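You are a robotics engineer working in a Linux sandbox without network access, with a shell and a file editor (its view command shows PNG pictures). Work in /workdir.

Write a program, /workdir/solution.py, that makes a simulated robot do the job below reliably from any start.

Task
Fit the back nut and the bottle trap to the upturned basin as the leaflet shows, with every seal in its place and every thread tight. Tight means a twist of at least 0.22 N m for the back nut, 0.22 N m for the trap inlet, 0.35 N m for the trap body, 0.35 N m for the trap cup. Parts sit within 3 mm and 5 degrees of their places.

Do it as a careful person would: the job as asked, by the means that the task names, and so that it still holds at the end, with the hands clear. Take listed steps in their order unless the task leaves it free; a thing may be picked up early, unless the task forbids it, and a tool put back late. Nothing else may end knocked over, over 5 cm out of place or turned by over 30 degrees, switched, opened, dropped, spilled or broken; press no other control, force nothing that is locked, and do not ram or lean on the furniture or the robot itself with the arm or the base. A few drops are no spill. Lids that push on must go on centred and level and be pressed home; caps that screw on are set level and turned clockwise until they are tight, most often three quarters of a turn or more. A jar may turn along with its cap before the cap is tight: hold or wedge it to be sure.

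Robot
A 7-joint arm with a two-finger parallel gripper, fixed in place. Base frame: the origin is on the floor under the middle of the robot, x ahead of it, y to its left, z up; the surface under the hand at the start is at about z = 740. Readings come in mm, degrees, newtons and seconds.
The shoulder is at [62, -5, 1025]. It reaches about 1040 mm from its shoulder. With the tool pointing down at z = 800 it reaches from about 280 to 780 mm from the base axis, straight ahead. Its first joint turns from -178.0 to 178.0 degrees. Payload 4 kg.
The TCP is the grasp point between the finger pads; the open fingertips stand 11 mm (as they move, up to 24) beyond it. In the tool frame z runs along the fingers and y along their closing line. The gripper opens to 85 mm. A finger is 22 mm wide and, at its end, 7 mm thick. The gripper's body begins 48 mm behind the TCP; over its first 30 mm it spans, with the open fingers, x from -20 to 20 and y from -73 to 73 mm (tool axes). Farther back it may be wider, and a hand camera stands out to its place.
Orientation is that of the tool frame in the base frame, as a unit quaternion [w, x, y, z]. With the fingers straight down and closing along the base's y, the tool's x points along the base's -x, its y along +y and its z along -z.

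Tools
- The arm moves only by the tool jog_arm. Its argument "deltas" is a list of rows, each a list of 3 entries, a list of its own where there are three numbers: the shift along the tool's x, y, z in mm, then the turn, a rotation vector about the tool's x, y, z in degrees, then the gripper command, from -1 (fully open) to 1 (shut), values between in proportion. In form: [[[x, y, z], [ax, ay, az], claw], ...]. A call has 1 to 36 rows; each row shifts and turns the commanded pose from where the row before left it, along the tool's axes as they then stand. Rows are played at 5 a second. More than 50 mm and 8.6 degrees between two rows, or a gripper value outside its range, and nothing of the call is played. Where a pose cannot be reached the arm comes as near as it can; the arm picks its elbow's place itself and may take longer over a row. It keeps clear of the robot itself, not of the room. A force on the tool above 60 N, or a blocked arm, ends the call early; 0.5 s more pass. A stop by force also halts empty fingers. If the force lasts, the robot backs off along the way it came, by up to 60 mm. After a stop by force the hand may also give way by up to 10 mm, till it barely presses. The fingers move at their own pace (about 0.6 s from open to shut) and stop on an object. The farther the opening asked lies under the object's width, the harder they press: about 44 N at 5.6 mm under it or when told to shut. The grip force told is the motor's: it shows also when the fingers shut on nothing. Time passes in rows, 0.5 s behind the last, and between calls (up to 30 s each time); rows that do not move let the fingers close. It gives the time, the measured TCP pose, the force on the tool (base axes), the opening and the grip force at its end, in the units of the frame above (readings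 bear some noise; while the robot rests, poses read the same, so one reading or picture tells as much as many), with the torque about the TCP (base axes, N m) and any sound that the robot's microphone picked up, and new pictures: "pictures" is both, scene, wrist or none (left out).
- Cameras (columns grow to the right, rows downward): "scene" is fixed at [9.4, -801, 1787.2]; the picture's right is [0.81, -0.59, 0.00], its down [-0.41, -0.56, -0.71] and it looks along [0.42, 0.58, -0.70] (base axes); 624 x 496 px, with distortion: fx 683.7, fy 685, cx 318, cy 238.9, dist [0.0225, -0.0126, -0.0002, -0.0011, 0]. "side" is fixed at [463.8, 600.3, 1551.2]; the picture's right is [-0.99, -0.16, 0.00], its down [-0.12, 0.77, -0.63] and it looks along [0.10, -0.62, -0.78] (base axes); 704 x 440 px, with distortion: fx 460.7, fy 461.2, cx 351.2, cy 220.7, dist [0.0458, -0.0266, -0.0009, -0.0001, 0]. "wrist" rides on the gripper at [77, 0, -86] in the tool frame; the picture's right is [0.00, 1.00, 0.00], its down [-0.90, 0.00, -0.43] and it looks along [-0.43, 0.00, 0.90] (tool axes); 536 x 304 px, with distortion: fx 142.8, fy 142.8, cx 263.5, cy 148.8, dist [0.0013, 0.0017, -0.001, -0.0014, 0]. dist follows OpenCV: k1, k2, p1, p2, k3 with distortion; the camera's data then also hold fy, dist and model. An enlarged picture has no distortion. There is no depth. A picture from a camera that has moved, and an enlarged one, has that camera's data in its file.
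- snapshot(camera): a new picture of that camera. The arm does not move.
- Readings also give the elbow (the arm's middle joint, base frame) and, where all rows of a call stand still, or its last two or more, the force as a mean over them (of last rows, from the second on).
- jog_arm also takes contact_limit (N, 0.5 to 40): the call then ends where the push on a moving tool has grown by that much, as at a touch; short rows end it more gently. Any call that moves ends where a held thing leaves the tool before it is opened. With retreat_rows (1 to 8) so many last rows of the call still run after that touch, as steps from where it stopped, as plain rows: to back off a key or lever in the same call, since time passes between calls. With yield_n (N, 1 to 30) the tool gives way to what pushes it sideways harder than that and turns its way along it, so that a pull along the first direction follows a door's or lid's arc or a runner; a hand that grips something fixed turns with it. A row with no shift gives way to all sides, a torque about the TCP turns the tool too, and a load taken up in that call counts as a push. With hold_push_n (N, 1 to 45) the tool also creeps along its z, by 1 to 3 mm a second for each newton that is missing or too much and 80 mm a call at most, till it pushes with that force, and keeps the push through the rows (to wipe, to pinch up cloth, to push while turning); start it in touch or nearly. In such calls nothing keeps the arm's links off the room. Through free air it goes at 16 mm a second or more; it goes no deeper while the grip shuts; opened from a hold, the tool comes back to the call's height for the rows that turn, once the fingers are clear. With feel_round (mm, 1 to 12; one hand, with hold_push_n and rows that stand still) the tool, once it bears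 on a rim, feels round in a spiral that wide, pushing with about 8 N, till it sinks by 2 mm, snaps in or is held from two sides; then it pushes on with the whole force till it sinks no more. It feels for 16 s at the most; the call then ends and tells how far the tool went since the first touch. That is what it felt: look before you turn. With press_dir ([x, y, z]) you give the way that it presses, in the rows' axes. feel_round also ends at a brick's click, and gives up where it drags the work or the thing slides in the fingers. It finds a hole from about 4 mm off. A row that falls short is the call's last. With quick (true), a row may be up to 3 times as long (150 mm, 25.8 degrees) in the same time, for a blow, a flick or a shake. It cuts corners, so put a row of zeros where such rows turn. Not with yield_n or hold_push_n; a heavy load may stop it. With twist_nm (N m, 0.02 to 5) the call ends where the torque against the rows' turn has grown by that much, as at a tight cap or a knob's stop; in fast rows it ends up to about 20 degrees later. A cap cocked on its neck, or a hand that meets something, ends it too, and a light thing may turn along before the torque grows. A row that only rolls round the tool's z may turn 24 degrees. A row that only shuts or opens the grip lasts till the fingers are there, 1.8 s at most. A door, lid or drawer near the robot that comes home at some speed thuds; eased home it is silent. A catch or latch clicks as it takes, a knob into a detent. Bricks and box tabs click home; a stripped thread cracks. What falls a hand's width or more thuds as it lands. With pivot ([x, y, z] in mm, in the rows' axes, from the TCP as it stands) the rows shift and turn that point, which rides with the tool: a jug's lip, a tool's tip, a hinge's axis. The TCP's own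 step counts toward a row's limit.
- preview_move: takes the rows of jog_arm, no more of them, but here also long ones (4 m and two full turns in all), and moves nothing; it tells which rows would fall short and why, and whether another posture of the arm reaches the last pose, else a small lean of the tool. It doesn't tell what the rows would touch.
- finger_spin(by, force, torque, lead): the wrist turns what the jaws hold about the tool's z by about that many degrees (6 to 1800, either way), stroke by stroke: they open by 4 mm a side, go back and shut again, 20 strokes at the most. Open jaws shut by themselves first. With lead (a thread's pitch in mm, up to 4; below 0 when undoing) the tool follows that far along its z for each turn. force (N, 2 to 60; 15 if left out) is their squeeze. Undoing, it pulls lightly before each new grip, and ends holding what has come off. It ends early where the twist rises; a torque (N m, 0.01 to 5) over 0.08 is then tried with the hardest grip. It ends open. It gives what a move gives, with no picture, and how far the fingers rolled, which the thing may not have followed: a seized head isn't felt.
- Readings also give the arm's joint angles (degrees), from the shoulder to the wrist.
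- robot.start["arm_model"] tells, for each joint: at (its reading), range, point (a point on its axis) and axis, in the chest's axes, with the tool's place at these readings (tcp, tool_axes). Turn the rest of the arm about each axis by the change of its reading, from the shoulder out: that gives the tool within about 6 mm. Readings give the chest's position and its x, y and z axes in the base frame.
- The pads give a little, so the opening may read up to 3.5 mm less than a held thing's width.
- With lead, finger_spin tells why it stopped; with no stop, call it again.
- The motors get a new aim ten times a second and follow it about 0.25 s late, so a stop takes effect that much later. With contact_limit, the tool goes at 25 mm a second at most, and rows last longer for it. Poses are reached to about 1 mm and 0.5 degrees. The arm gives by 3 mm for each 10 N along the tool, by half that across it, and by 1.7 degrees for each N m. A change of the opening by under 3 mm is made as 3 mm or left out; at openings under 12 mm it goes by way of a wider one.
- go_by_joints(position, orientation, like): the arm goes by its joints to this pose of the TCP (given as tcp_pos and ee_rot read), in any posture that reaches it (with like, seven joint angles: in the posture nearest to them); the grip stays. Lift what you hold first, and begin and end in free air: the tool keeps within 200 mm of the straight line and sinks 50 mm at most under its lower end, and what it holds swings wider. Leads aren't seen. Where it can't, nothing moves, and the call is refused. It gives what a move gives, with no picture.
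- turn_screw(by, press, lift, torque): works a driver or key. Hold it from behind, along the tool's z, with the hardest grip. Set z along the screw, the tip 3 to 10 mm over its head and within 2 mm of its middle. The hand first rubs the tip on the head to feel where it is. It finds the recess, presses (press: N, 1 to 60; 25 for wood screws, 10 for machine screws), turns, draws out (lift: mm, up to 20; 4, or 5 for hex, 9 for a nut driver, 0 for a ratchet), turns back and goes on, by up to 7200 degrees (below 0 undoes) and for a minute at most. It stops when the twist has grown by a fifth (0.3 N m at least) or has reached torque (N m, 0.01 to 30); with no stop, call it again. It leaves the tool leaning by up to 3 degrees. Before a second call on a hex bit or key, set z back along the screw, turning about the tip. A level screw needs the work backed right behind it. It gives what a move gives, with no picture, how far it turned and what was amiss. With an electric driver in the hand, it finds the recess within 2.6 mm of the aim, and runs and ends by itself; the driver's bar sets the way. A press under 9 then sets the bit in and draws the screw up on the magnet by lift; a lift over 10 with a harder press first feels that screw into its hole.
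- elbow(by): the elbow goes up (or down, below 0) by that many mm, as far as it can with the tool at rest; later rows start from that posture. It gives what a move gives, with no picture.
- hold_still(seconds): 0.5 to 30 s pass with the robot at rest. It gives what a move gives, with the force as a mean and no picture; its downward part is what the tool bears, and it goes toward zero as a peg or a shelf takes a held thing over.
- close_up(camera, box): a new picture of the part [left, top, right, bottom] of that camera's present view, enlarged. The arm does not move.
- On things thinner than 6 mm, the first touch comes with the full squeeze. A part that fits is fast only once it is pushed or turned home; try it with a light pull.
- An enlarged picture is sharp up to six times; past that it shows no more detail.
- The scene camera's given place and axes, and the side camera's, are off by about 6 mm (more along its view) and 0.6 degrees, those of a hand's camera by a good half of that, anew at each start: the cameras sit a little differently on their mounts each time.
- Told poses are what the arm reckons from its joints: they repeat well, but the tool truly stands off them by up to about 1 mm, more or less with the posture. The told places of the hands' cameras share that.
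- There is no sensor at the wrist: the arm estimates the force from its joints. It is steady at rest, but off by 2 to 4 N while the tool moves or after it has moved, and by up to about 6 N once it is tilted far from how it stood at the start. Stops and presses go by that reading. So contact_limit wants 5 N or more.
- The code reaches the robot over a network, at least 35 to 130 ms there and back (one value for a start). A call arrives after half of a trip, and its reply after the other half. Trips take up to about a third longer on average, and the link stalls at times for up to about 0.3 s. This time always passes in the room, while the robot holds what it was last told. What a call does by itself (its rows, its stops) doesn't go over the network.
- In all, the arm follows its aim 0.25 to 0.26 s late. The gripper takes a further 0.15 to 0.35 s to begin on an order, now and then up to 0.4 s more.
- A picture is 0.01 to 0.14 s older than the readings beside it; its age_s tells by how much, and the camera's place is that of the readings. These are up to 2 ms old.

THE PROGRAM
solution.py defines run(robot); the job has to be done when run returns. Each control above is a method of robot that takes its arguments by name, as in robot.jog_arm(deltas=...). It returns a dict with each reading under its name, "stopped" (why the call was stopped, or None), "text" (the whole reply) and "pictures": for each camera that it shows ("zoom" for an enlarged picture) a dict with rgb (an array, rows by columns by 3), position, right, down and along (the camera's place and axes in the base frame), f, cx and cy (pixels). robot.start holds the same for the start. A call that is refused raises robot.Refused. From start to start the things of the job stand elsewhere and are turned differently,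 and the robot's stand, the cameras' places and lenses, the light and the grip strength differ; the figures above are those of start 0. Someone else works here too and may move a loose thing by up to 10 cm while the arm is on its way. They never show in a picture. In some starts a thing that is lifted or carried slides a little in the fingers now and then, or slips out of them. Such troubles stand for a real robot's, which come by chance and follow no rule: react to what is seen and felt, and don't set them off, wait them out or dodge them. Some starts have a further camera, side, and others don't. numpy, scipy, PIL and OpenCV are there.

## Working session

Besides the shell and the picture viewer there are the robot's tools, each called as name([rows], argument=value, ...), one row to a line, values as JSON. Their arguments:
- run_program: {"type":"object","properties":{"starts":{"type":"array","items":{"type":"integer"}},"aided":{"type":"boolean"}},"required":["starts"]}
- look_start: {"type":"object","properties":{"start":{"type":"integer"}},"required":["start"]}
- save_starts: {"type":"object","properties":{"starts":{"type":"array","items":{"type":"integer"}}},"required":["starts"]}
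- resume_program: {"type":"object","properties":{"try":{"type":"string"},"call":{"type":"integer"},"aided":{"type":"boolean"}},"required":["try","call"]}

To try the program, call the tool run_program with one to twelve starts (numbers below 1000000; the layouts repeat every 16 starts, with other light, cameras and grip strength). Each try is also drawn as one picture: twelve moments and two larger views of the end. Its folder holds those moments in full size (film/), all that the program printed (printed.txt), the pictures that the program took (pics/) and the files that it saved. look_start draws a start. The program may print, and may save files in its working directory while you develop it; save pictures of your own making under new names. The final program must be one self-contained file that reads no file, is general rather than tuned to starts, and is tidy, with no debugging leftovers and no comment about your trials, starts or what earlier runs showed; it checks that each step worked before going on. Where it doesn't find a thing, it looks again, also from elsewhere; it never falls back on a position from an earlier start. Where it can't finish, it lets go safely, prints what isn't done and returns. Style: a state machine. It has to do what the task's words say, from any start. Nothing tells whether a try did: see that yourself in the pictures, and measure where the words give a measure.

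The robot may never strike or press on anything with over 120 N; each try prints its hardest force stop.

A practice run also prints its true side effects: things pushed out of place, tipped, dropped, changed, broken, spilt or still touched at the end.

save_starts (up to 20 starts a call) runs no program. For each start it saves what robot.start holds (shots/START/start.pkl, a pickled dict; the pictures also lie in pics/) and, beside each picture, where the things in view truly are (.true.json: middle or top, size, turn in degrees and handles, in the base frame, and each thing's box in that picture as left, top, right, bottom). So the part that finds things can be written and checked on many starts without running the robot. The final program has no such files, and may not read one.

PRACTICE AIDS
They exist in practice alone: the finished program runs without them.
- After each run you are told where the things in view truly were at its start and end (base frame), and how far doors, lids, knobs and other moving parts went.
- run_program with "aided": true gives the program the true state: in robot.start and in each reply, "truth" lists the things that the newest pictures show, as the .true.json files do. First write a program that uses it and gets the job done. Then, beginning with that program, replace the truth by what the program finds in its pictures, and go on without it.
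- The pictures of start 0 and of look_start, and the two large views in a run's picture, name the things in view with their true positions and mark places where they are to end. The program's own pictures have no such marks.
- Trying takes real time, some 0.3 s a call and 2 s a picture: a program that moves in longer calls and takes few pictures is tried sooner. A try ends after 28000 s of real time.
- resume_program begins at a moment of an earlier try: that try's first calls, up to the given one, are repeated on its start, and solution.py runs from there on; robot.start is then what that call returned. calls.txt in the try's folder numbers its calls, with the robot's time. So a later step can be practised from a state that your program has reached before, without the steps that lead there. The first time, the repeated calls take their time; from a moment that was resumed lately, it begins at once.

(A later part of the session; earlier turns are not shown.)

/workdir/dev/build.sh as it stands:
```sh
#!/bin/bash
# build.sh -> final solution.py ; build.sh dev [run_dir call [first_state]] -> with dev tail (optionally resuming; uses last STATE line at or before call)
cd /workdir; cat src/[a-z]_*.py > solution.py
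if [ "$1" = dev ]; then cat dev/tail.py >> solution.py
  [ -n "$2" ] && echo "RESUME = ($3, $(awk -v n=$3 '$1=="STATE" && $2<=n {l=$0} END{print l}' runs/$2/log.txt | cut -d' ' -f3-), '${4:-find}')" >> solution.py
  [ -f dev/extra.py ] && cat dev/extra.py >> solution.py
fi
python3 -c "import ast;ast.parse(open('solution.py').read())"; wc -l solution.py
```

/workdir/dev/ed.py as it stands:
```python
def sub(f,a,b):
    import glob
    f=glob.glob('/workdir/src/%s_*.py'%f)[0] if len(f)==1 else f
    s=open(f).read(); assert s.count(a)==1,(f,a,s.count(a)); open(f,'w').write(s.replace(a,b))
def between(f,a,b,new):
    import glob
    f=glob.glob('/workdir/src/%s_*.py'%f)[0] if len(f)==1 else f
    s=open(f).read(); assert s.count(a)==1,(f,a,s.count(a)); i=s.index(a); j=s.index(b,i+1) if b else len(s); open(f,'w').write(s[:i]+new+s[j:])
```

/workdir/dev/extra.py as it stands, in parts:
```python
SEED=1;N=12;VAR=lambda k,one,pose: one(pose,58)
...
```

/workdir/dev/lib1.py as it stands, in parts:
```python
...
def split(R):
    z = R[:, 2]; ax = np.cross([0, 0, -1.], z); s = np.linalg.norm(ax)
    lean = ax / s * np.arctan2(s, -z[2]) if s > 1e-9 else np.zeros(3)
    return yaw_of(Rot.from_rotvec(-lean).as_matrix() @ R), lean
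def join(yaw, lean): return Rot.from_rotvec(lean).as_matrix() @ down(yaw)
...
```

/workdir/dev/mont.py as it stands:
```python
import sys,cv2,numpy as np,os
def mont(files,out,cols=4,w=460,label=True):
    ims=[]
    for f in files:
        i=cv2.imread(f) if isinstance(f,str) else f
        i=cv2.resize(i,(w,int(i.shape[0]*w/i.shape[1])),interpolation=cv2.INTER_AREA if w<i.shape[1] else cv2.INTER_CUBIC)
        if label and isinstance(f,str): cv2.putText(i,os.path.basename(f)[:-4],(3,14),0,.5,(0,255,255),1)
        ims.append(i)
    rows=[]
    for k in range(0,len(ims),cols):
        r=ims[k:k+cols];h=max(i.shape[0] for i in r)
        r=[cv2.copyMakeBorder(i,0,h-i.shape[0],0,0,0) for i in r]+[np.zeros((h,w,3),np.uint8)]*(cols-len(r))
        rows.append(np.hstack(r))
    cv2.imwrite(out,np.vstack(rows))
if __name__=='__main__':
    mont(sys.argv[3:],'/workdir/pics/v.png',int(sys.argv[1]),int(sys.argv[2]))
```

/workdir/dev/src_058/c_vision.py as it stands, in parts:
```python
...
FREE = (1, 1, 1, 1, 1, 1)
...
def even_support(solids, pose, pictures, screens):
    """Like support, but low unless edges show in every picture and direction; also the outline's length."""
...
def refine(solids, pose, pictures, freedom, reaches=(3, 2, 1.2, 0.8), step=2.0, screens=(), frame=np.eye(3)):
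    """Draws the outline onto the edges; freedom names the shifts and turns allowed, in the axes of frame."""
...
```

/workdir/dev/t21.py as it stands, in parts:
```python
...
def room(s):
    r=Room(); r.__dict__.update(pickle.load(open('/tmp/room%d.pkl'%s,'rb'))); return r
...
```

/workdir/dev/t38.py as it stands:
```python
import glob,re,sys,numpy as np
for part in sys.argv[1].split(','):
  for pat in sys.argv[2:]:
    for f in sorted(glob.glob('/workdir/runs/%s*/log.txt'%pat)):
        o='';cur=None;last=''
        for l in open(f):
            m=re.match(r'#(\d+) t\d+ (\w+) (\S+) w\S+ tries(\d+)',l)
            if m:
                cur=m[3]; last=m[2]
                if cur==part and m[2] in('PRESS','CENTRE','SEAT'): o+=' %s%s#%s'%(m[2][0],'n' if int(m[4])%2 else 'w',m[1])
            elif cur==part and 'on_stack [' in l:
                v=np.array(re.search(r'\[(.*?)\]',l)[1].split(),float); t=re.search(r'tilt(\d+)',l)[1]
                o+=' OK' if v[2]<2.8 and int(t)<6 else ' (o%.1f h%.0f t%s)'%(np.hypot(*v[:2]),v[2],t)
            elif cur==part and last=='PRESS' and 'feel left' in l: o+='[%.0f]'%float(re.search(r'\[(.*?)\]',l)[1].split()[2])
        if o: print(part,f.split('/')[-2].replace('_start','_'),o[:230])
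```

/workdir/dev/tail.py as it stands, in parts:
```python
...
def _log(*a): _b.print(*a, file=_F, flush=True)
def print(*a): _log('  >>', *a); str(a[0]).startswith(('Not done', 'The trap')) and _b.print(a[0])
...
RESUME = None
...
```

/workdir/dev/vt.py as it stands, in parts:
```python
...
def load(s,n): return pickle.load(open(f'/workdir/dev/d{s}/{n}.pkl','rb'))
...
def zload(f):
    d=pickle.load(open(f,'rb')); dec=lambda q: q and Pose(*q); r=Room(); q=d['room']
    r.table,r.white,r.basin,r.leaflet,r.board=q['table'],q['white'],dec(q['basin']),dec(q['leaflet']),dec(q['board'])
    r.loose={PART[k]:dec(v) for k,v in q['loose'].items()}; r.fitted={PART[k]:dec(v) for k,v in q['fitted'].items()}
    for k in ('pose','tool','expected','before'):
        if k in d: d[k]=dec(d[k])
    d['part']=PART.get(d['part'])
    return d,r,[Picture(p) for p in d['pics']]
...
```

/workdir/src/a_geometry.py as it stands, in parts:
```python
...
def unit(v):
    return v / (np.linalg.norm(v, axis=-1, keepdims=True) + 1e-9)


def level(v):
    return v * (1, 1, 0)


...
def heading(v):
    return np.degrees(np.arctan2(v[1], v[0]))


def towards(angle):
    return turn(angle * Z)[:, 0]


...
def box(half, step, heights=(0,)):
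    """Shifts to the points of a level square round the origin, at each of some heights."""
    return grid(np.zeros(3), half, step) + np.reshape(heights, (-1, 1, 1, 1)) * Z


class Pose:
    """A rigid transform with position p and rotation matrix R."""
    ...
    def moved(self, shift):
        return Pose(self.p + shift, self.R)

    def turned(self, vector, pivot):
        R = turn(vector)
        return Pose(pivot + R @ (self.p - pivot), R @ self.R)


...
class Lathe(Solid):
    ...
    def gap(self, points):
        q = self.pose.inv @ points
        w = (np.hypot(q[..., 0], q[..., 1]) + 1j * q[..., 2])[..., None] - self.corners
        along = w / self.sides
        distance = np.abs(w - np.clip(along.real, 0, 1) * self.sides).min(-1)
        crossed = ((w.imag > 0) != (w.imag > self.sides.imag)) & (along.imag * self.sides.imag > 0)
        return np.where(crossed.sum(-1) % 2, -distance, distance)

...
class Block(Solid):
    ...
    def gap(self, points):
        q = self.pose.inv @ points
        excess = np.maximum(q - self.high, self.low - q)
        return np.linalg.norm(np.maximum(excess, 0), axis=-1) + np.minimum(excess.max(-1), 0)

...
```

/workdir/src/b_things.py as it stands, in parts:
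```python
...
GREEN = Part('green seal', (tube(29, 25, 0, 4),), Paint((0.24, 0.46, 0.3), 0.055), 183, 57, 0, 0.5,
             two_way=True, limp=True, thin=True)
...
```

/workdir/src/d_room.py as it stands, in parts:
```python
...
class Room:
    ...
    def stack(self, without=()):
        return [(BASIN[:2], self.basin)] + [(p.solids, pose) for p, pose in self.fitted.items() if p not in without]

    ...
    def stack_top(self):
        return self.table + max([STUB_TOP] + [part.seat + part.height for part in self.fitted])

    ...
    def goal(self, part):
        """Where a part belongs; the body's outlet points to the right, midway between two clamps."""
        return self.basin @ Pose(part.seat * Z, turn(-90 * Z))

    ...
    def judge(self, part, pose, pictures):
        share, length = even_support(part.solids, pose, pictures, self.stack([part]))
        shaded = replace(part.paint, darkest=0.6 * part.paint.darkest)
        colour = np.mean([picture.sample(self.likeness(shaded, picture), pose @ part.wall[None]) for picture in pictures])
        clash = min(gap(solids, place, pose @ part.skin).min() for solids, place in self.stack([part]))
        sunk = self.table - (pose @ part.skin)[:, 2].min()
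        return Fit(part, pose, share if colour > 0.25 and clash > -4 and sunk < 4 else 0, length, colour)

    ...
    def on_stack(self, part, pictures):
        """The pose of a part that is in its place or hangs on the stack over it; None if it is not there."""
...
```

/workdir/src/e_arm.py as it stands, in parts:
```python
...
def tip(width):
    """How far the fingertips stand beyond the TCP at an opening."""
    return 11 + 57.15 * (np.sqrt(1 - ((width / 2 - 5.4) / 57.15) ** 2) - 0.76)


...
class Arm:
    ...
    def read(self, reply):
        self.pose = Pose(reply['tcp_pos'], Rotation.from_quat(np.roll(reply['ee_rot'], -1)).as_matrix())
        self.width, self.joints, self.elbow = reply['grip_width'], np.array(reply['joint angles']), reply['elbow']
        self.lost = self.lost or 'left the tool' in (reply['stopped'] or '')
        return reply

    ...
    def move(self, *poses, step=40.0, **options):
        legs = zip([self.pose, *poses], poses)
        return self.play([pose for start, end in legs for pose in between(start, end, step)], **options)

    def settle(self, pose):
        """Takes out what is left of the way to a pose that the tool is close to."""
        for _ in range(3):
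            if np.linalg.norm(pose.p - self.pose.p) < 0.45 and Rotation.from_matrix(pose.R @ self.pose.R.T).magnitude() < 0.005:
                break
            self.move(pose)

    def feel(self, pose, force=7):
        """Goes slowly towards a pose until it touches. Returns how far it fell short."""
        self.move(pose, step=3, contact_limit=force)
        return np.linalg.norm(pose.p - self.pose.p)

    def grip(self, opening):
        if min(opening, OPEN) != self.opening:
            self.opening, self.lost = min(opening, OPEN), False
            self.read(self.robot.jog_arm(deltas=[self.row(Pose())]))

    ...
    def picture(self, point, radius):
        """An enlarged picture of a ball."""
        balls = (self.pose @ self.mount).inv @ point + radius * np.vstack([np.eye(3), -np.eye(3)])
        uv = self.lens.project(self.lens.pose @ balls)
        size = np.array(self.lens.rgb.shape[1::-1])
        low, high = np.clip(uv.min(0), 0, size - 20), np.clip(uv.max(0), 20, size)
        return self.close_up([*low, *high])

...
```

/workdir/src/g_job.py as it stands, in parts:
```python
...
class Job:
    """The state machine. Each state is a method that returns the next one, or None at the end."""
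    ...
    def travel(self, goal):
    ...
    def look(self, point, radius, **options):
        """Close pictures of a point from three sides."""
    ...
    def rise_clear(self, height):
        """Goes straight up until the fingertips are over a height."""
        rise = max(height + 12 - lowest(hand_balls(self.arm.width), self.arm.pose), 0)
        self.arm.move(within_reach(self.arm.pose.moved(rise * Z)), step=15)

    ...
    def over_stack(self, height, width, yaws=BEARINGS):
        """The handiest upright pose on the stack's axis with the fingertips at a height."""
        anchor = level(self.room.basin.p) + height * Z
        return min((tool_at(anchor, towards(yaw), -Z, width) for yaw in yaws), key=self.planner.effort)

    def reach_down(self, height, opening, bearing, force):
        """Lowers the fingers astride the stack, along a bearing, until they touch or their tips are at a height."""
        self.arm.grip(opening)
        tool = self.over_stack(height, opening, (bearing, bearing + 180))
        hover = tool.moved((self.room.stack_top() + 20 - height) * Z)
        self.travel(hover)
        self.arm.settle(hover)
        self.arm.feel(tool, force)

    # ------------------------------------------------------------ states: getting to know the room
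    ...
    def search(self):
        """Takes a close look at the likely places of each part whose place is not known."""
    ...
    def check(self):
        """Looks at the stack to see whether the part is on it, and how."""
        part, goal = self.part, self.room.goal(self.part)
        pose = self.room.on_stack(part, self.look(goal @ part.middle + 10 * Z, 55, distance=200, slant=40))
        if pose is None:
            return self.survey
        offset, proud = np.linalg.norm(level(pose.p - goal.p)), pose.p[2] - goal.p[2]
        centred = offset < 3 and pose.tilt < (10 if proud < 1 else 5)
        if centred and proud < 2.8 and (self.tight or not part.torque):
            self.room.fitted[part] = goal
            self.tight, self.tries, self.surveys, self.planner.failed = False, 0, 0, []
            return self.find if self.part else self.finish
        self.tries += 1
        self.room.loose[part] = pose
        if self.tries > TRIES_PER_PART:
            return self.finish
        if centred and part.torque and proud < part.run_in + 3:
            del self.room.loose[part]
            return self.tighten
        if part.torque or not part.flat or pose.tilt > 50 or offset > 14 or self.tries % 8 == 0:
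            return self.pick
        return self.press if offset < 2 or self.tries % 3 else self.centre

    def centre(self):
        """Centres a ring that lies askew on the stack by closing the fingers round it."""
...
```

```bash
cd /workdir; grep -v "STATE\|recocked" runs/068_start110/log.txt | cut -c1-160; python3 dev/mont.py 1 1500 runs/068_start110/z002*.jpg runs/068_start110/z006*.jpg
```

```text
   T state [-1.2 -1.7  8.9] 20 tip 52.7 w16.0 [-15.1 -25.8]
    z001 on_stack [-0.6 -1.7  9.3] 0.44 err[ 0.4 -0.7  0.3] tilt20/20
    feel left [-1.6 -4.3 -8.9]
    down tip 13.1
    feel left [-0.2 -0.4 -0. ]
   T state [-0.2  1.3  7.9] 16 tip 49.6 w58.5 [-1.2 -3. ]
    z002 on_stack [-0.1 -0.   7.3] 0.43 err[ 0.2 -0.8 -0.7] tilt18/16
    feel left [ -0.5   0.8 -13. ]
    down tip 17.2
    feel left [-0.7 -0.1  0.5]
   T state [-0.2  0.3  7.9] 17 tip 49.8 w58.5 [0.7 2.8]
    z003 on_stack [0.1 0.3 8. ] 0.43 err[ 0.  -0.6  0.1] tilt17/17
    feel left [-0.2 -0.6 -5.2]
    down tip 9.4
    feel left [-0.4 -0.5  0.3]
   T state [-0.2  0.3 -0.1] 0 tip 50.4 w58.5 [-1.8 -2.4]
   T state [-0.2  0.3 -0.1] 0 tip 50.2 w70.3 [1.3 3.6]
   T state [-1.2  1.3 -0.1] 0 tip 50.4 w70.3 [-4.3  3.5]
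   T state [-0.2  0.3 -0.1] 0 tip 49.7 w70.3 [-5.  -1.5]
    z004 on_stack [-2.8 -0.9  9.1] 0.47 err[-0.4 -0.4  0.1] tilt21/20
    feel left [-0.9 -0.7 -1.2]
    down tip 5.4
    feel left [-0.2  0.5 -0.4]
   T state [-1.2  0.3  6.9] 15 tip 50.3 w58.0 [-2.8 -1.7]
    z005 on_stack [0.1 0.1 7.2] 0.46 err[ 0.7 -0.2  0.3] tilt17/15
    feel left [  0.4   0.5 -13.7]
    down tip 17.7
    feel left [-5.9  0.7 -9.2]
   T state [-0.2  0.3  6.9] 13 tip 40.1 w58.0 [-2.4  0.9]
    z006 on_stack [0.4 0.3 7.2] 0.44 err[0.  0.1 0.3] tilt14/13
    feel left [ -0.8   0.7 -13.2]
    down tip 17.2
    feel left [-5.4  2.  -8.6]
   T state [-0.2  0.3  7.9] 13 tip 39.3 w58.0 [-2.1  0.6]
    z007 on_stack [0.1 0.2 7.4] 0.47 err[-0.2 -0.1 -0.6] tilt14/13
    feel left [  0.2   0.7 -13.1]
    down tip 17.1
    feel left [-0.  -1.   0.3]
   T state [ 0.8  0.3 -0.1] 0 tip 48.6 w58.0 [-2.8  1.2]
   T state [ 0.8  0.3 -0.1] 0 tip 51.1 w70.0 [-0.7  1.8]
   T end [-0.2  0.3 -0.1] 0 tip 50.8 w70.0 [-3.   1.1]
```

View /workdir/pics/v.png

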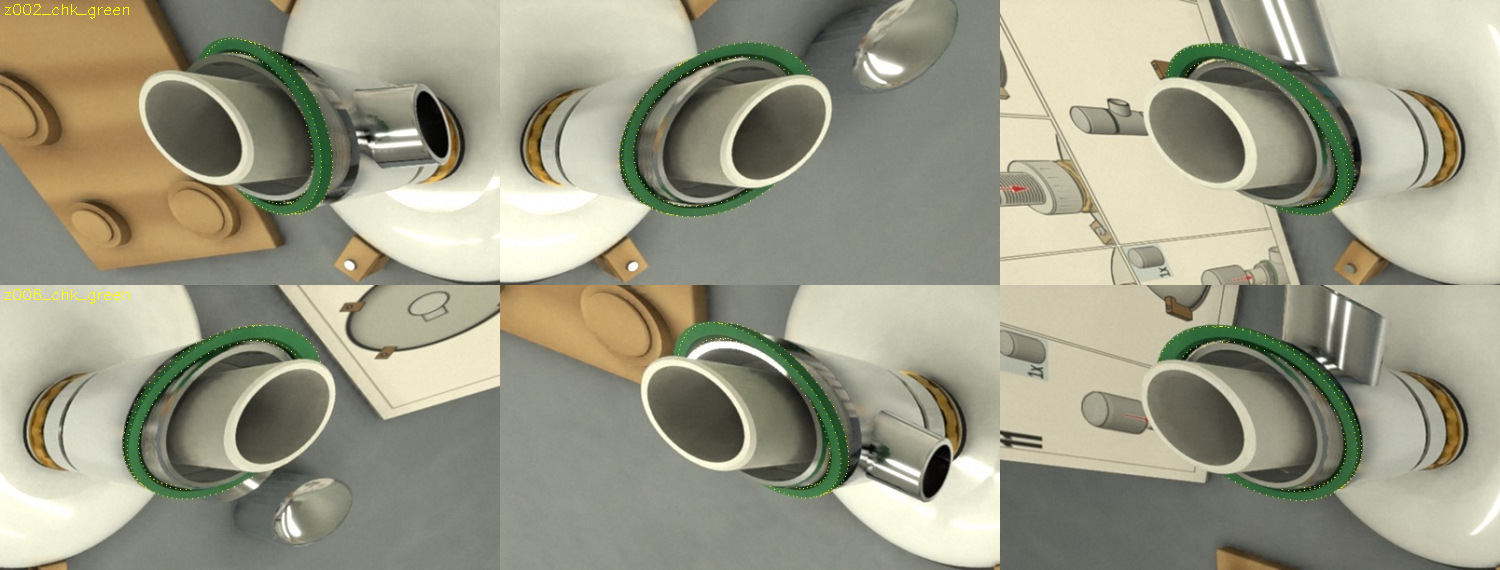

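```bash
cd /workdir; python3 dev/t38.py green 03 04 05 06 | cut -c1-200
```

```text
green 032_7  OK
green 037_0  (o0.2 h7 t16) (o0.1 h7 t16) (o0.5 h7 t18) (o0.4 h7 t19) (o0.4 h7 t16) (o0.3 h7 t15) (o0.4 h7 t17) (o0.4 h7 t17) (o0.4 h7 t18) (o0.3 h7 t17) (o0.1 h7 t16) (o0.2 h7 t16)
green 037_1  (o0.6 h6 t17) (o0.6 h7 t17) (o0.4 h7 t16) (o0.3 h6 t15) (o0.5 h6 t14) (o0.4 h6 t15) (o0.5 h6 t15) (o0.9 h6 t15) (o0.5 h6 t14) (o0.9 h5 t14) (o0.5 h6 t15) (o0.5 h6 t14) OK
green 037_13  OK
green 038_0  (o0.3 h7 t17) Pn#732[-2] (o1.7 h8 t19) Pw#746[-2] (o1.7 h8 t19) Pn#760[-2] (o1.7 h9 t19) Pw#774[-1] (o1.7 h9 t19) Pn#788[-2] (o1.3 h8 t19) Pw#802[-2] (o1.0 h8 t18) Pn#816[-2] (o1.5 h8 t19
green 039_0  (o0.3 h7 t17) Pn#732[-10] OK
green 041_10  (o0.1 h7 t16) Pw#455[-14] (o0.0 h7 t16) Pn#469[-14] (o0.1 h7 t16) Pw#483[-14] (o0.1 h7 t16) Pn#497[-11] OK
green 041_12  (o0.1 h8 t16) Pw#521[-11] OK
green 041_2  (o0.4 h7 t18) Pn#584[-10] OK
green 041_3  (o0.4 h6 t12) Pn#524[-11] OK
green 041_4  OK
green 041_9  (o2.8 h10 t23) Pn#518[-15] (o1.4 h8 t18) Pw#532[-14] (o0.4 h7 t17) Pn#546[-11] OK
green 043_11  (o0.4 h7 t12) Pw#710[-9] OK
green 043_14  (o0.2 h7 t15) Pw#580[-10] OK
green 043_15  (o0.4 h6 t17) Pn#537[-12] (o0.7 h7 t14) Pw#551[-12] (o0.9 h7 t13) Pn#565[-12] (o0.6 h8 t13) Pw#579[-11] OK
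green 043_5  (o0.2 h7 t12) Pw#505[-10] OK
green 043_6  (o3.7 h10 t22) Cw#524 (o0.6 h7 t16) Pn#542[-13] (o0.4 h7 t16) Pw#553[-11] OK
green 043_8  (o0.2 h7 t13) Pw#553[-11] OK
green 066_108  (o0.7 h7 t17) Pw#589[0] OK
green 066_109  (o0.2 h7 t19) Pw#496[-7] OK
green 066_110  (o1.9 h9 t20) Pn#557[-12] (o5.7 h9 t30) Pw#571[-0] (o5.4 h9 t30) Pn#582[-11] (o7.1 h10 t33) Pn#598[-11] (o6.9 h9 t32) Cn#614 (o6.8 h10 t31) Pw#632[0] (o6.6 h10 t30) Pn#646[-10] (o5.4 h1
green 066_111  (o0.4 h7 t17) Pw#568[0] OK
green 066_112  (o0.3 h6 t18) Pn#539[-11] (o0.6 h6 t17) Pw#553[-11] (o0.7 h6 t18) Pn#566[-12] OK
green 066_113  (o0.5 h7 t16) Pw#533[-11] (o0.5 h7 t15) Pn#547[-12] (o0.5 h7 t16) Pw#561[-11] (o0.3 h7 t14) Pn#575[-11] OK
green 066_114  (o0.3 h7 t16) Pw#637[-11] (o0.2 h7 t14) Pn#651[-10] OK
green 066_115  (o2.9 h9 t22) Pw#497[-0] (o0.2 h6 t16) Pn#508[-10] OK
```

```bash
cd /workdir; python3 dev/t38.py black,white,blue,red 04 05 06 | grep -v "^\S* \S*  OK$" | cut -c1-200
```

```text
white 041_4  (o1.2 h-2 t6) Pn#161[-33] OK Pw#175[-33] OK
white 066_113  (o1.7 h-2 t6)
blue 043_14  (o10.6 h8 t46) Pn#254[-6] (o6.3 h6 t25) Cw#268 (o7.0 h6 t28) Pn#286[-6] (o3.3 h4 t12) Cw#300 (o3.3 h4 t12) Pn#318[-5] OK
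blue 043_6  (o7.6 h18 t179) OK
blue 052_39  (o6.0 h5 t23) Pn#416[-6] (o5.9 h5 t21) Cw#430 (o5.2 h5 t22) Pn#448[-6] (o5.3 h5 t20) Cw#462 (o5.5 h5 t21) Pn#479[-6] (o4.2 h5 t16) Cw#493 (o5.5 h5 t23) Pn#511[-6] OK
blue 054_11  OK OK
blue 056_11  OK OK
blue 062_105  (o8.8 h16 t92) OK
red 041_3  (o0.2 h20 t19) Pw#330[-25] (o0.3 h20 t15) Pn#344[-23] (o0.4 h19 t12) Pw#358[-22] OK
red 041_9  (o0.1 h21 t17) Pw#341[-22] OK
red 043_14  (o0.2 h20 t14) Pw#423[-22] OK
red 043_15  (o0.8 h20 t15) Pw#324[-21] OK
red 043_8  (o0.1 h21 t19) Pw#378[-22] OK
red 052_32  (o0.4 h19 t13) Pn#466[-22] OK
red 066_108  (o0.3 h20 t16) Pw#388[-0] OK
red 066_111  (o0.3 h20 t17) Pw#353[-0] OK
red 066_114  (o0.4 h20 t19) Pw#450[0] OK
red 066_115  (o0.7 h19 t14) Pw#339[0] OK
```

```bash
cd /workdir; cat > /tmp/e.py <<'E'
exec(open('/workdir/dev/ed.py').read())
between('g','    def centre(self):','    # ------------------------------------------------------------ states: troubles', '''    def centre(self):
        """Closes the fingers round a ring that lies askew on the stack, and draws its low side up and in."""
        part = self.part
        pose = self.room.loose.pop(part)
        height = max((pose @ part.skin)[:, 2].min() - 2, self.room.goal(part).p[2] + (-6 if part is GREEN else 1))
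        tool = self.astride(height, 2 * part.radius + 26, pose.p - self.room.basin.p)
        self.arm.feel(tool, 8)
        for opening in (8, 4, 0):
            self.arm.grip(2 * part.radius + opening)
        self.arm.move(self.arm.pose.moved(12 * Z), step=2)
        self.arm.grip(2 * part.radius + 10)
        self.rise_clear(self.room.stack_top() + part.height)
        return self.check

    def press(self):
        """Pushes down the high side of a jammed ring; the finger tries farther out until it passes the neck."""
        part = self.part
        high = -unit(level(self.room.loose.pop(part).axis))
        tool = self.astride(self.room.goal(part).p[2] + part.height, 2 * part.bore + 8, high)
        for inset in (5.4, 4.2, 3.0, 1.8):
            hover = level(tool.p - inset * high) + (self.room.stack_top() if part is not GREEN else tool.p[2] - tip(self.arm.width) + 20) * Z
            hover = Pose(hover + (tip(self.arm.width) + 4 * (part is not GREEN)) * Z, tool.R)
            self.arm.move(hover, step=10)
            self.arm.settle(hover)
            if self.arm.feel(tool.moved(-inset * high), 24) < 3:
                break
        self.rise_clear(self.room.stack_top() + part.height)
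        return self.check

''')
between('g','    def reach_down(','    # ------------------------------------------------------------ states: getting', '''    def astride(self, height, opening, line):
        """Brings the fingers over the stack, set along a line. Returns their pose with the tips down at a height."""
        self.arm.grip(opening)
        tool = self.over_stack(height, opening, heading(line) + np.array([0, 180]))
        hover = tool.moved((self.room.stack_top() + 20 - height) * Z)
        self.travel(hover)
        self.arm.settle(hover)
        return tool

''')
E
cp -r src dev/src_066; python3 /tmp/e.py
cat > dev/extra_green3.py <<'E'
RESUME[1]['loose'].pop('green seal',None)
def _exp(self):
    A,R=self.arm,self.room; S=_S[0]; P=GREEN; goal=R.goal(P); rng=np.random.default_rng(SEED)
    def T(tag=''):
        A.picture(goal.p+10*Z,60); t=S.truth[P.name]; c=np.array(t['centre'],float)-goal@P.middle
        _log('   T',tag,c,t['tilt'],'tip %.1f w%.1f'%(A.pose.p[2]-tip(A.width)-goal.p[2],A.width),level(A.pose.p-goal.p)[:2]); return c,t['tilt']
    def see():
        return R.on_stack(P,self.look(goal@P.middle+10*Z,55,distance=200,slant=40))
    def recock(off):
        b=rng.uniform(0,360); A.grip(70); tool=self.over_stack(goal.p[2]+.3,50,(b,b+180)); self.travel(tool.moved(50*Z)); A.settle(tool.moved(50*Z)); A.move(tool,step=10); A.settle(tool)
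        A.grip(52)
        try: A.move(tool.moved(24*Z),step=3)
        except Trouble as e: _log(e)
        T('lifted')
        v=towards(b+90*rng.choice([-1,1])); A.move(A.pose.moved(off*v).turned(-12*np.cross(v,Z),A.pose.p+tip(50)*A.pose.axis)); A.grip(70); self.rise_clear(R.stack_top()+4); return T('recocked')
    for k in range(N):
        c,t=T('state')
        if t<5 and c[2]<2:
            c,t=recock(rng.uniform(0,OFF))
            if t<5 and c[2]<2: continue
        pose=R.loose[P]=see(); off=np.linalg.norm(level(pose.p-goal.p))
        try: self.centre() if off>1.5 else self.press()
        except Trouble as e: _log(e); self.rise_clear(R.stack_top()+4)
    T('end')
Job.check=_exp
E
(echo "SEED=1;N=12;OFF=3"; cat dev/extra_green3.py) > dev/extra.py; dev/build.sh dev 066_start110 571 check
```

```text
1850 solution.py
```

resume_program(try="066_start110", call=571, aided=true)

```text
start 110: the program ran to its end; ended at 1970 s after 412 calls; force stops 0; side effects: none; picture: runs/069_start110/film.png
truly, at the start (base frame, mm): thick black washer middle [557.0, 134.0, 764.0], turned -82.0 degrees; white washer middle [633.0, 245.0, 762.0], turned -82.0 degrees; blue seal middle [350.0, 174.0, 745.0], turned -127.0 degrees; red seal middle [544.0, 233.0, 762.0], turned -82.0 degrees; dip tube middle [362.0, -179.0, 770.0], turned 69.0 degrees; green seal middle [736.0, 159.0, 762.0], turned -82.0 degrees; back nut middle [744.0, 332.0, 747.0], turned -22.0 degrees; trap inlet middle [470.0, -407.0, 763.0], turned 1.0 degrees; trap body middle [670.0, -461.0, 767.0], turned 174.0 degrees; trap cup middle [679.0, -341.0, 764.0], turned -164.0 degrees; seal board middle [640.0, 196.0, 751.0], turned -82.0 degrees
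truly, at the end (base frame, mm): thick black washer middle [618.0, -100.0, 814.0], turned -82.0 degrees; white washer middle [618.0, -99.0, 820.0], turned -83.0 degrees; dip tube middle [618.0, -100.0, 927.0], turned 69.0 degrees; green seal middle [618.0, -100.0, 925.0], turned -95.0 degrees; back nut middle [618.0, -100.0, 829.0], turned -68.0 degrees; trap inlet middle [618.0, -100.0, 866.0], turned -5.0 degrees; trap body middle [620.0, -111.0, 903.0], turned -81.0 degrees; trap cup middle [679.0, -341.0, 764.0], turned -164.0 degrees; leaflet middle [883.0, -156.0, 873.0], turned -94.0 degrees; seal board middle [642.0, 191.0, 751.0], turned -83.0 degrees
calls 982 clock 1970 cpu 102
```

```bash
cd /workdir; grep -v "STATE" runs/069_start110/log.txt | cut -c1-160
```

```text
   T state [-3.2 -5.7  8.9] 30 tip 67.6 w85.1 [-130.4   76.8]
    z001 on_stack [-2.3 -5.2  9. ] 0.42 err[ 0.5 -0.4 -0.1] tilt30/30
#578 t1416 CENTRE green w85.1 tries0 g0
    feel left [-0.3 -0.2  0.5]
   T state [-2.2 -4.7  8.9] 27 tip 58.0 w68.9 [-0.6 -1. ]
    z002 on_stack [-1.9 -4.6  9.5] 0.42 err[-0.1 -0.8  0.4] tilt27/27
#598 t1452 CENTRE green w85.1 tries0 g0
    feel left [-0.5 -0.3  0.4]
     ! jog_arm  ['stopped in row 7: the held thing left the tool; the commanded pose is now the measured one']
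stopped in row 7: the held thing left the tool; the commanded pose is now the measured one
   T state [0.8 0.3 7.9] 16 tip 49.5 w58.0 [-2.  -1.5]
    z003 on_stack [-0.1  0.2  7.2] 0.41 err[-0.4  0.1 -0.8] tilt17/16
#617 t1491 PRESS green w84.8 tries0 g0
    feel left [  2.2   0.8 -11.5]
    feel left [  1.6   0.3 -11.5]
    feel left [ 1.   0.5 -1.1]
   T state [-0.2  0.3  6.9] 15 tip 49.3 w58.0 [1.8 0.6]
    z004 on_stack [0.1 0.3 7.6] 0.45 err[ 0.7 -0.4  0.6] tilt15/15
#646 t1534 PRESS green w84.8 tries0 g0
    feel left [  0.4  -0.2 -12.5]
    feel left [ 2.2 -2.1 -2. ]
    feel left [ 0.2 -0.4  0.1]
   T state [ 0.8  0.3 -0.1] 0 tip 50.3 w58.0 [ 2.7 -1.5]
   T lifted [-0.2  0.3 -0.1] 0 tip 21.8 w52.1 [-1.2  0.1]
   T recocked [-0.2  0.3 -0.1] 0 tip 52.4 w70.0 [-2.7 -5. ]
   T state [-0.2  0.3 -0.1] 0 tip 52.4 w70.0 [-2.7 -5. ]
   T lifted [-0.2  0.3 -0.1] 0 tip 21.6 w52.1 [-0.3 -0.1]
   T recocked [-0.2  0.3 -0.1] 0 tip 53.2 w70.0 [6.  2.1]
   T state [-0.2  0.3 -0.1] 0 tip 53.2 w70.0 [6.  2.1]
   T lifted [-0.2  1.3 -0.1] 0 tip 21.4 w52.1 [-0.9  0.8]
   T recocked [-0.2  1.3 -0.1] 0 tip 52.0 w70.0 [-5.8 -1.6]
   T state [-0.2  1.3 -0.1] 0 tip 52.0 w70.0 [-5.8 -1.6]
   T lifted [-1.2  0.3 24.9] 0 tip 26.3 w58.0 [-0.1 -0.3]
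     ! jog_arm  ['stopped in row 2: the held thing left the tool; the commanded pose is now the measured one']
  >> green seal: _exp: stopped in row 2: the held thing left the tool; the commanded pose is now the measured one
#727 t1626 RECOVER green w50.7 tries1 g0
#727 t1626 LET_GO green w50.7 tries1 g0
   T state [3.8 0.3 9.9] 20 tip 64.2 w56.8 [  3.  -14.4]
    z005 on_stack [ 3.3 -0.   9.9] 0.44 err[ 0.2 -0.4 -0.1] tilt20/20
#737 t1638 CENTRE green w84.8 tries1 g0
    feel left [ 0.2 -0.3  0.6]
   T state [-0.2  0.3  6.9] 13 tip 49.8 w68.0 [-1. -1.]
    z006 on_stack [-0.2 -0.   6.9] 0.45 err[ 0.4 -0.4  0. ] tilt14/13
#757 t1677 PRESS green w84.8 tries1 g0
    feel left [  1.2   0.2 -10.3]
    feel left [-0.8 -0.4 -0.3]
   T state [-1.2  0.3 -0.1] 0 tip 49.7 w58.0 [4.  0.1]
   T lifted [-0.2  0.3 -0.1] 0 tip 21.9 w52.1 [-0.7  0. ]
   T recocked [-0.2  0.3 -0.1] 0 tip 52.9 w70.0 [-1.6 -6.1]
   T state [-0.2  0.3 -0.1] 0 tip 52.9 w70.0 [-1.6 -6.1]
   T lifted [-1.2  0.3 -0.1] 0 tip 22.2 w52.1 [-0.8  0.1]
   T recocked [-1.2  0.3 -0.1] 0 tip 52.7 w70.0 [5.8 2.1]
   T state [-1.2  0.3 -0.1] 0 tip 52.7 w70.0 [5.8 2.1]
   T lifted [-0.2  0.3 -0.1] 0 tip 21.7 w52.1 [-0.6  0.4]
   T recocked [-0.2  0.3 -0.1] 0 tip 52.7 w70.0 [-6. -3.]
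   T state [-0.2  0.3 -0.1] 0 tip 52.7 w70.0 [-6. -3.]
   T lifted [-0.2  0.3 -0.1] 0 tip 21.7 w52.1 [-0.7  0.4]
   T recocked [-0.2  0.3 -0.1] 0 tip 52.2 w70.0 [ 0.6 -5.7]
   T state [-0.2  0.3 -0.1] 0 tip 52.2 w70.0 [ 0.6 -5.7]
   T lifted [-0.2  1.3 23.9] 4 tip 25.5 w57.7 [ 0.3 -0.4]
   T recocked [-0.2  0.3  7.9] 16 tip 51.7 w70.8 [ 0.8 -6.4]
    z007 on_stack [-0.2  0.1  7.7] 0.45 err[-0.3 -0.8 -0.2] tilt17/16
#859 t1793 PRESS green w85.1 tries1 g0
    feel left [-0.  -0.4 -3. ]
    feel left [-0.1 -0.7 -2.2]
   T state [-0.2  0.3  7.9] 15 tip 47.9 w58.5 [-1.6 -3.6]
    z008 on_stack [-0.2  0.1  7. ] 0.43 err[ 0.4  0.  -1. ] tilt16/15
#883 t1830 PRESS green w85.1 tries1 g0
    feel left [ 0.  -0.3  0.2]
   T state [-1.2  0.3 -0.1] 0 tip 49.7 w58.5 [4.1 3.5]
   T lifted [-1.2 -0.7 24.9] 1 tip 26.1 w56.8 [-0.4 -0.6]
   T recocked [0.8 0.3 6.9] 15 tip 52.9 w70.3 [5.6 1.6]
    z009 on_stack [0.1 0.3 7.4] 0.44 err[-0.2  0.   0.5] tilt16/15
#916 t1879 PRESS green w85.1 tries1 g0
    feel left [ 2.8  1.3 -2.6]
    feel left [-0.4 -0.1 -0.9]
   T state [-0.2  0.3  6.9] 14 tip 48.7 w58.0 [ 4.  -0.4]
    z010 on_stack [ 0.1 -0.2  7. ] 0.46 err[-0.3 -0.6  0. ] tilt16/14
#938 t1913 PRESS green w85.1 tries1 g0
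    feel left [ -3.7  -0.4 -10.7]
    feel left [-0.2 -0.4  0.6]
   T state [ 0.8  0.3 -0.1] 0 tip 50.6 w58.5 [-4.6  0.3]
   T lifted [-0.2  0.3 -0.1] 0 tip 23.1 w52.1 [-0.5  0.3]
   T recocked [-0.2  0.3 -0.1] 0 tip 52.2 w70.0 [ 3.9 -4.1]
   T state [-0.2  0.3 -0.1] 0 tip 52.2 w70.0 [ 3.9 -4.1]
   T lifted [-0.2  0.3 -0.1] 0 tip 22.1 w52.4 [-0.5 -0.4]
   T recocked [-0.2  0.3 -0.1] 0 tip 51.8 w70.0 [3.9 0.1]
   T end [-0.2  0.3 -0.1] 0 tip 51.8 w70.0 [3.9 0.1]
```

```bash
cd /workdir; python3 - <<'E'
import pickle,glob
for r in ('066_start110','068_start110','069_start110','067_start110','066_start113','066_start112'):
    o=[]
    for f in sorted(glob.glob('runs/%s/z*chk*.pkl'%r)):
        t=pickle.load(open(f,'rb'))['truth'].get('trap body')
        if t and abs(t['centre'][2]-903)<3: o.append('%s:%s'%(f.split('/')[-1][1:4]+f.split('_')[-1][:3],t['yaw']))
    print(r,' '.join(o))
E
```

```text
066_start110 047bod:-86.0 051tub:-86.0 057gre:-86.0 058gre:-86.0 059gre:-86.0 060gre:-86.0 061gre:-86.0 062gre:-86.0 063gre:-86.0 064gre:-86.0 065gre:-86.0 066gre:-86.0 067gre:-86.0 068gre:-86.0 072gre:-86.0 073gre:-86.0
068_start110 001gre:-86.0 002gre:-86.0 003gre:-86.0 004gre:-86.0 005gre:-86.0 006gre:-86.0 007gre:-86.0
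069_start110 001gre:-86.0 002gre:-83.0 003gre:-82.0 004gre:-82.0 005gre:-81.0 006gre:-81.0 007gre:-81.0 008gre:-81.0 009gre:-81.0 010gre:-81.0
067_start110 001gre:-86.0 002gre:-86.0 003gre:-86.0 004gre:-86.0
066_start113 046bod:-89.0 050tub:-89.0 055gre:-89.0 056gre:-89.0 057gre:-89.0 058gre:-89.0 059gre:-89.0 065cup:-96.0
066_start112 044bod:-83.0 048tub:-83.0 055gre:-83.0 056gre:-83.0 057gre:-83.0 058gre:-83.0 062cup:-91.0
```

```bash
cd /workdir; python3 - <<'E'
import pickle,glob,numpy as np
for r in ('068_start110','069_start110','066_start113','066_start112','066_start114'):
    o=[]
    for f in sorted(glob.glob('runs/%s/z*chk_green.pkl'%r)):
        d=pickle.load(open(f,'rb')); a=d['pose'][1][:,2]
        o.append('%s:high@%.0f t%.0f'%(f.split('/')[-1][1:4],np.degrees(np.arctan2(-a[1],-a[0])),np.degrees(np.arccos(a[2]))))
    print(r,'  '.join(o))
E
```

```text
068_start110 001:high@76 t20  002:high@-105 t18  003:high@62 t17  004:high@20 t21  005:high@-10 t17  006:high@-16 t14  007:high@-8 t14
069_start110 001:high@65 t30  002:high@67 t27  003:high@-155 t17  004:high@141 t15  005:high@180 t20  006:high@-178 t14  007:high@68 t17  008:high@-146 t16  009:high@-178 t16  010:high@2 t16
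066_start113 055:high@-46 t16  056:high@-35 t15  057:high@-36 t16  058:high@-42 t14  059:high@-10 t2
066_start112 055:high@-44 t18  056:high@-47 t17  057:high@-44 t18  058:high@-32 t1
066_start114 066:high@72 t16  067:high@52 t14  068:high@-49 t1
```

```bash
cd /workdir; cp dev/src_066/g_job.py src/g_job.py; cat > /tmp/e.py <<'E'
exec(open('/workdir/dev/ed.py').read())
between('g','    def centre(self):','    # ------------------------------------------------------------ states: troubles', '''    def centre(self):
        """Closes the fingers round a ring that lies askew on the stack, and draws its low side up and in."""
        part = self.part
        pose, width = self.room.loose.pop(part), 2 * part.radius
        low = (pose @ part.skin)[:, 2].min()
        height = np.clip(self.room.goal(part).p[2] + 1, low - 3, low + 1) + tip(width) - tip(width + 26)
        self.reach_down(height, width + 26, heading(pose.p - self.room.basin.p), 8)
        for room in (8, 4, 0):
            self.arm.grip(width + room)
        self.arm.move(self.arm.pose.moved(10 * Z), step=2)
        self.arm.grip(width + 10)
        self.rise_clear(self.room.stack_top() + part.height)
        return self.check

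    def press(self):
        """Pushes a jammed ring down on both sides, with the fingers wider apart each time until they pass the neck."""
        part = self.part
        pose = self.room.loose.pop(part)
        for opening in 2 * part.bore + np.array([-0.5, 1.3, 3, 5]):
            short = self.reach_down(self.room.goal(part).p[2] + part.height, opening, heading(pose.axis), 24)
            self.arm.grip(opening + 8)
            self.rise_clear(self.room.stack_top() + part.height)
            if short < 3:
                break
        return self.check

''')
sub('g','''        self.arm.feel(tool, force)
''','''        return self.arm.feel(tool, force)
''')
sub('g','''until they touch or their tips are at a height."""''','''to a height. Returns how far a touch held them back."""''')
sub('g','return self.press if offset < 2 or self.tries % 3 else self.centre','return self.press if offset < 1.5 or self.tries % 3 == 1 else self.centre')
E
python3 /tmp/e.py; sed -i 's/goal.p\[2\]+.3,50/goal.p[2]+1.6,52/' dev/extra_green3.py
(echo "SEED=2;N=16;OFF=3"; cat dev/extra_green3.py) > dev/extra.py; dev/build.sh dev 066_start110 571 check
```

```text
1847 solution.py
```

resume_program(try="066_start110", call=571, aided=true)

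```text
start 110: the program ran to its end; ended at 1451 s after 28 calls; force stops 0; side effects: none; picture: runs/070_start110/film.png
truly, at the start (base frame, mm): thick black washer middle [557.0, 134.0, 764.0], turned -82.0 degrees; white washer middle [633.0, 245.0, 762.0], turned -82.0 degrees; blue seal middle [350.0, 174.0, 745.0], turned -127.0 degrees; red seal middle [544.0, 233.0, 762.0], turned -82.0 degrees; dip tube middle [362.0, -179.0, 770.0], turned 69.0 degrees; green seal middle [736.0, 159.0, 762.0], turned -82.0 degrees; back nut middle [744.0, 332.0, 747.0], turned -22.0 degrees; trap inlet middle [470.0, -407.0, 763.0], turned 1.0 degrees; trap body middle [670.0, -461.0, 767.0], turned 174.0 degrees; trap cup middle [679.0, -341.0, 764.0], turned -164.0 degrees; seal board middle [640.0, 196.0, 751.0], turned -82.0 degrees
truly, at the end (base frame, mm): thick black washer middle [618.0, -100.0, 814.0], turned -82.0 degrees; white washer middle [618.0, -99.0, 820.0], turned -83.0 degrees; dip tube middle [617.0, -101.0, 928.0], turned 65.0 degrees; green seal middle [615.0, -106.0, 933.0], turned -87.0 degrees; back nut middle [618.0, -100.0, 829.0], turned -68.0 degrees; trap inlet middle [618.0, -100.0, 866.0], turned -5.0 degrees; trap body middle [619.0, -111.0, 903.0], turned -86.0 degrees; trap cup middle [679.0, -341.0, 764.0], turned -164.0 degrees; seal board middle [642.0, 191.0, 751.0], turned -83.0 degrees; leaflet middle [883.0, -156.0, 873.0], turned -94.0 degrees
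Traceback (most recent call last):
  File "solution.py", line 1817, in run
    try: job.run()
         ~~~~~~~^^
  File "solution.py", line 1310, in run
    state = state()
  File "solution.py", line 1843, in _exp
    pose=R.loose[P]=see(); off=np.linalg.norm(level(pose.p-goal.p))
                                                    ^^^^^^
AttributeError: 'NoneType' object has no attribute 'p'

calls 598 clock 1451 cpu 20
```

```bash
cd /workdir; grep -v "STATE\|T recocked" runs/070_start110/log.txt | cut -c1-130
```

```text
   T state [-3.2 -5.7  8.9] 30 tip 67.6 w85.1 [-130.4   76.8]
    z001 on_stack [-2.3 -5.2  9. ] 0.42 err[ 0.4 -0.5 -0.1] tilt30/30
#578 t1416 CENTRE green w85.1 tries0 g0
    feel left [-0.4 -0.   0.8]
   T state [-3.2 -5.7  7.9] 33 tip 50.9 w68.3 [-0.3  0.2]
    z002 on_stack None -1.00 err[ 3.2  5.7 -7.9] tilt0/33
Traceback (most recent call last):
  File "solution.py", line 1817, in run
    try: job.run()
         ~~~~~~~^^
  File "solution.py", line 1310, in run
    state = state()
  File "solution.py", line 1843, in _exp
    pose=R.loose[P]=see(); off=np.linalg.norm(level(pose.p-goal.p))
                                                    ^^^^^^
AttributeError: 'NoneType' object has no attribute 'p'
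```

```bash
cd /workdir; python3 dev/mont.py 1 1500 runs/070_start110/z001*.jpg runs/070_start110/z002*.jpg
```

```text
(no output)
```

View /workdir/pics/v.png

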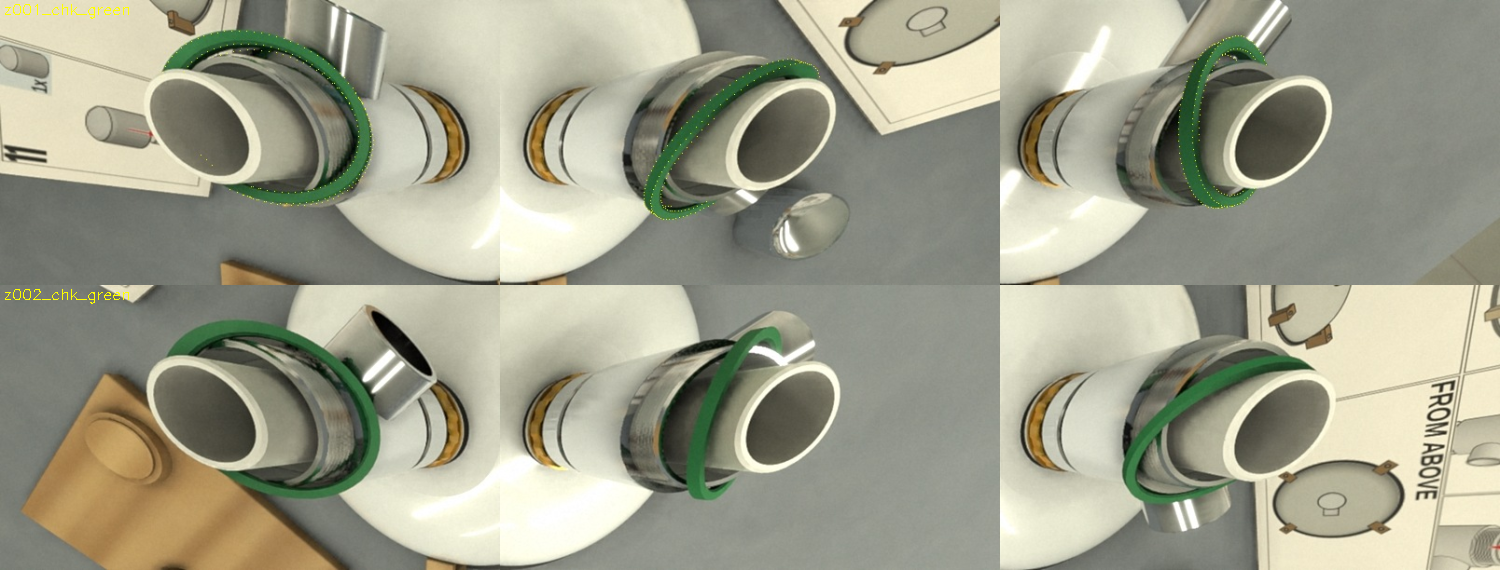

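```bash
cd /workdir; sed -n 1,60p dev/vt.py
```

```text
import sys,pickle,glob,time,os
src=''.join(open(f).read() for f in sorted(glob.glob('/workdir/src/[a-z]_*.py')))
exec(compile(src,'src','exec'))
sys.path.insert(0,'/workdir/dev')
from mont import mont
np.set_printoptions(precision=2,suppress=True,linewidth=170)
def load(s,n): return pickle.load(open(f'/workdir/dev/d{s}/{n}.pkl','rb'))
def draw(pic,bodies,crop=None,screens=()):
    im=pic.rgb[:,:,::-1].copy()
    for k,(solids,pose) in enumerate(bodies):
        pts,_=outline(solids,pose,pic.pose.p,max(1.5,3*pic.pixel_size(pose.p)),screens)
        for u,v in pic.project(pts):
            if 0<=u<im.shape[1]-.5 and 0<=v<im.shape[0]-.5: im[int(v+.5),int(u+.5)]=[(0,255,255),(255,0,255),(0,255,0)][k%3]
    return im
PART={p.name:p for p in LEAFLET_ORDER}
def zload(f):
    d=pickle.load(open(f,'rb')); dec=lambda q: q and Pose(*q); r=Room(); q=d['room']
    r.table,r.white,r.basin,r.leaflet,r.board=q['table'],q['white'],dec(q['basin']),dec(q['leaflet']),dec(q['board'])
    r.loose={PART[k]:dec(v) for k,v in q['loose'].items()}; r.fitted={PART[k]:dec(v) for k,v in q['fitted'].items()}
    for k in ('pose','tool','expected','before'):
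        if k in d: d[k]=dec(d[k])
    d['part']=PART.get(d['part'])
    return d,r,[Picture(p) for p in d['pics']]
def tname(p): return 'thick black washer' if p is BLACK else p.name
```

```bash
cd /workdir; cat > /tmp/t.py <<'E'
exec(open('/workdir/dev/vt.py').read())
d,R,pics=zload('runs/070_start110/z002_chk_green.pkl'); part=GREEN; goal=R.goal(part); middle=goal@part.middle
askew = [goal.turned(tilt * towards(yaw), middle) for tilt in (10,20,30,42) for yaw in range(0, 360, 20)]
lifts = np.arange(0, R.stack_top() + 14 - goal.p[2], 2.4); screens=R.stack([part])
poses = search(part.solids, askew, pics, box(17,2.4,lifts), 2.4, screens=screens, keep=4)
for p in poses:
    q=refine(part.solids, p, pics, FREE, (2.5, 1.5, 1), 3, screens)
    print(p.p-goal.p,p.tilt,q.p-goal.p,q.tilt,even_support(part.solids,q,pics,screens),R.judge(part,q,pics).colour,[round(gap(s,pl,q@part.skin).min(),1) for s,pl in screens])
E
python3 /tmp/t.py
```

```text
[-2.4  -4.12  2.52] 20.000000186430114 [-2.57 -3.48  3.23] 22.1173662543277 (np.float32(0.22575018), 316.0) 0.39240873 [np.float64(61.5), np.float64(97.4), np.float64(93.4), np.float64(78.4), np.float64(57.5), np.float64(29.0), np.float64(48.1), np.float64(-2.4), np.float64(1.7)]
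[-2.63 -1.76  0.12] 20.000000219360363 [-3.21 -1.45  0.12] 23.890693989338526 (np.float32(0.21086317), 259.3333333333333) 0.33720326 [np.float64(57.1), np.float64(93.4), np.float64(89.4), np.float64(74.4), np.float64(53.0), np.float64(24.1), np.float64(43.7), np.float64(-3.1), np.float64(3.7)]
[-2.17 -4.16  4.92] 20.000000168987714 [-2.04 -4.1   4.14] 21.691007926096397 (np.float32(0.20584507), 342.0) 0.3939375 [np.float64(62.7), np.float64(98.5), np.float64(94.5), np.float64(79.6), np.float64(58.7), np.float64(30.3), np.float64(49.4), np.float64(-1.3), np.float64(1.2)]
[-2.74 -0.06  0.03] 10.000000744699888 [-2.03 -0.43 -0.38] 10.607621034082664 (np.float32(0.20558432), 299.3333333333333) 0.1946859 [np.float64(62.9), np.float64(99.3), np.float64(95.3), np.float64(80.3), np.float64(58.7), np.float64(28.8), np.float64(49.5), np.float64(-2.6), np.float64(6.5)]
```

```bash
cd /workdir; cat >> /tmp/t.py <<'E'
print()
for tilts,step,keep in (((30,33,36),10,4),(range(9,46,6),15,4),(range(9,46,6),15,10)):
    t0=time.time()
    askew = [goal.turned(tilt * towards(yaw), middle) for tilt in tilts for yaw in range(0, 360, step)]
    poses = search(part.solids, askew, pics, box(17,2.4,lifts), 2.4, screens=screens, keep=keep)
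    for p in poses:
        q=refine(part.solids, p, pics, FREE, (2.5, 1.5, 1), 3, screens)
        print(p.p-goal.p,round(p.tilt),q.p-goal.p,round(q.tilt),'%.2f %.0f'%even_support(part.solids,q,pics,screens),'%.2f'%R.judge(part,q,pics).colour)
    print(time.time()-t0)
E
python3 /tmp/t.py | tail -22
```

```text
[-2.4  -1.4   2.67] 30 [-2.79 -1.66  2.34] 28 0.26 287 0.36
[-2.23 -3.82  2.67] 30 [-2.61 -4.11  5.89] 29 0.27 334 0.48
[-2.57 -1.42  2.67] 30 [-2.82 -1.6   2.26] 29 0.26 282 0.36
[-1.86 -6.26  7.52] 33 [-2.87 -5.46  8.53] 33 0.42 359 0.61
12.819341897964478
[-2.4  -4.08  2.53] 21 [-2.54 -3.47  3.31] 22 0.23 319 0.39
[-2.4  -1.49  2.62] 27 [-2.77 -1.9   2.52] 28 0.27 291 0.36
[-2.14 -4.35  2.47] 15 [-1.38 -3.62  1.06] 16 0.18 292 0.34
[-4.44 -6.58  9.73] 21 [-2.94 -5.86  8.52] 26 0.28 382 0.57
18.725412130355835
[-2.4  -4.08  2.53] 21 [-2.54 -3.47  3.31] 22 0.23 319 0.39
[-2.4  -1.49  2.62] 27 [-2.77 -1.9   2.52] 28 0.27 291 0.36
[-2.14 -4.35  2.47] 15 [-1.38 -3.62  1.06] 16 0.18 292 0.34
[-4.44 -6.58  9.73] 21 [-2.94 -5.86  8.52] 26 0.28 382 0.57
[-2.21 -4.11  2.53] 21 [-2.41 -3.57  3.36] 22 0.22 321 0.39
[-2.24 -4.53  2.42] 9 [-1.56 -4.25  2.48] 17 0.20 325 0.38
[-2.4  -4.28  2.47] 15 [-2.5  -3.55  3.03] 22 0.21 311 0.39
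[-2.59 -1.71  0.13] 21 [-3.17 -1.48  0.42] 25 0.21 265 0.34
[-1.95 -6.94  4.87] 15 [-1.83 -4.94  4.84] 21 0.21 351 0.42
[-2.7  -0.08  0.02] 9 [-2.03 -0.45 -0.35] 10 0.21 301 0.20
22.187087059020996
```

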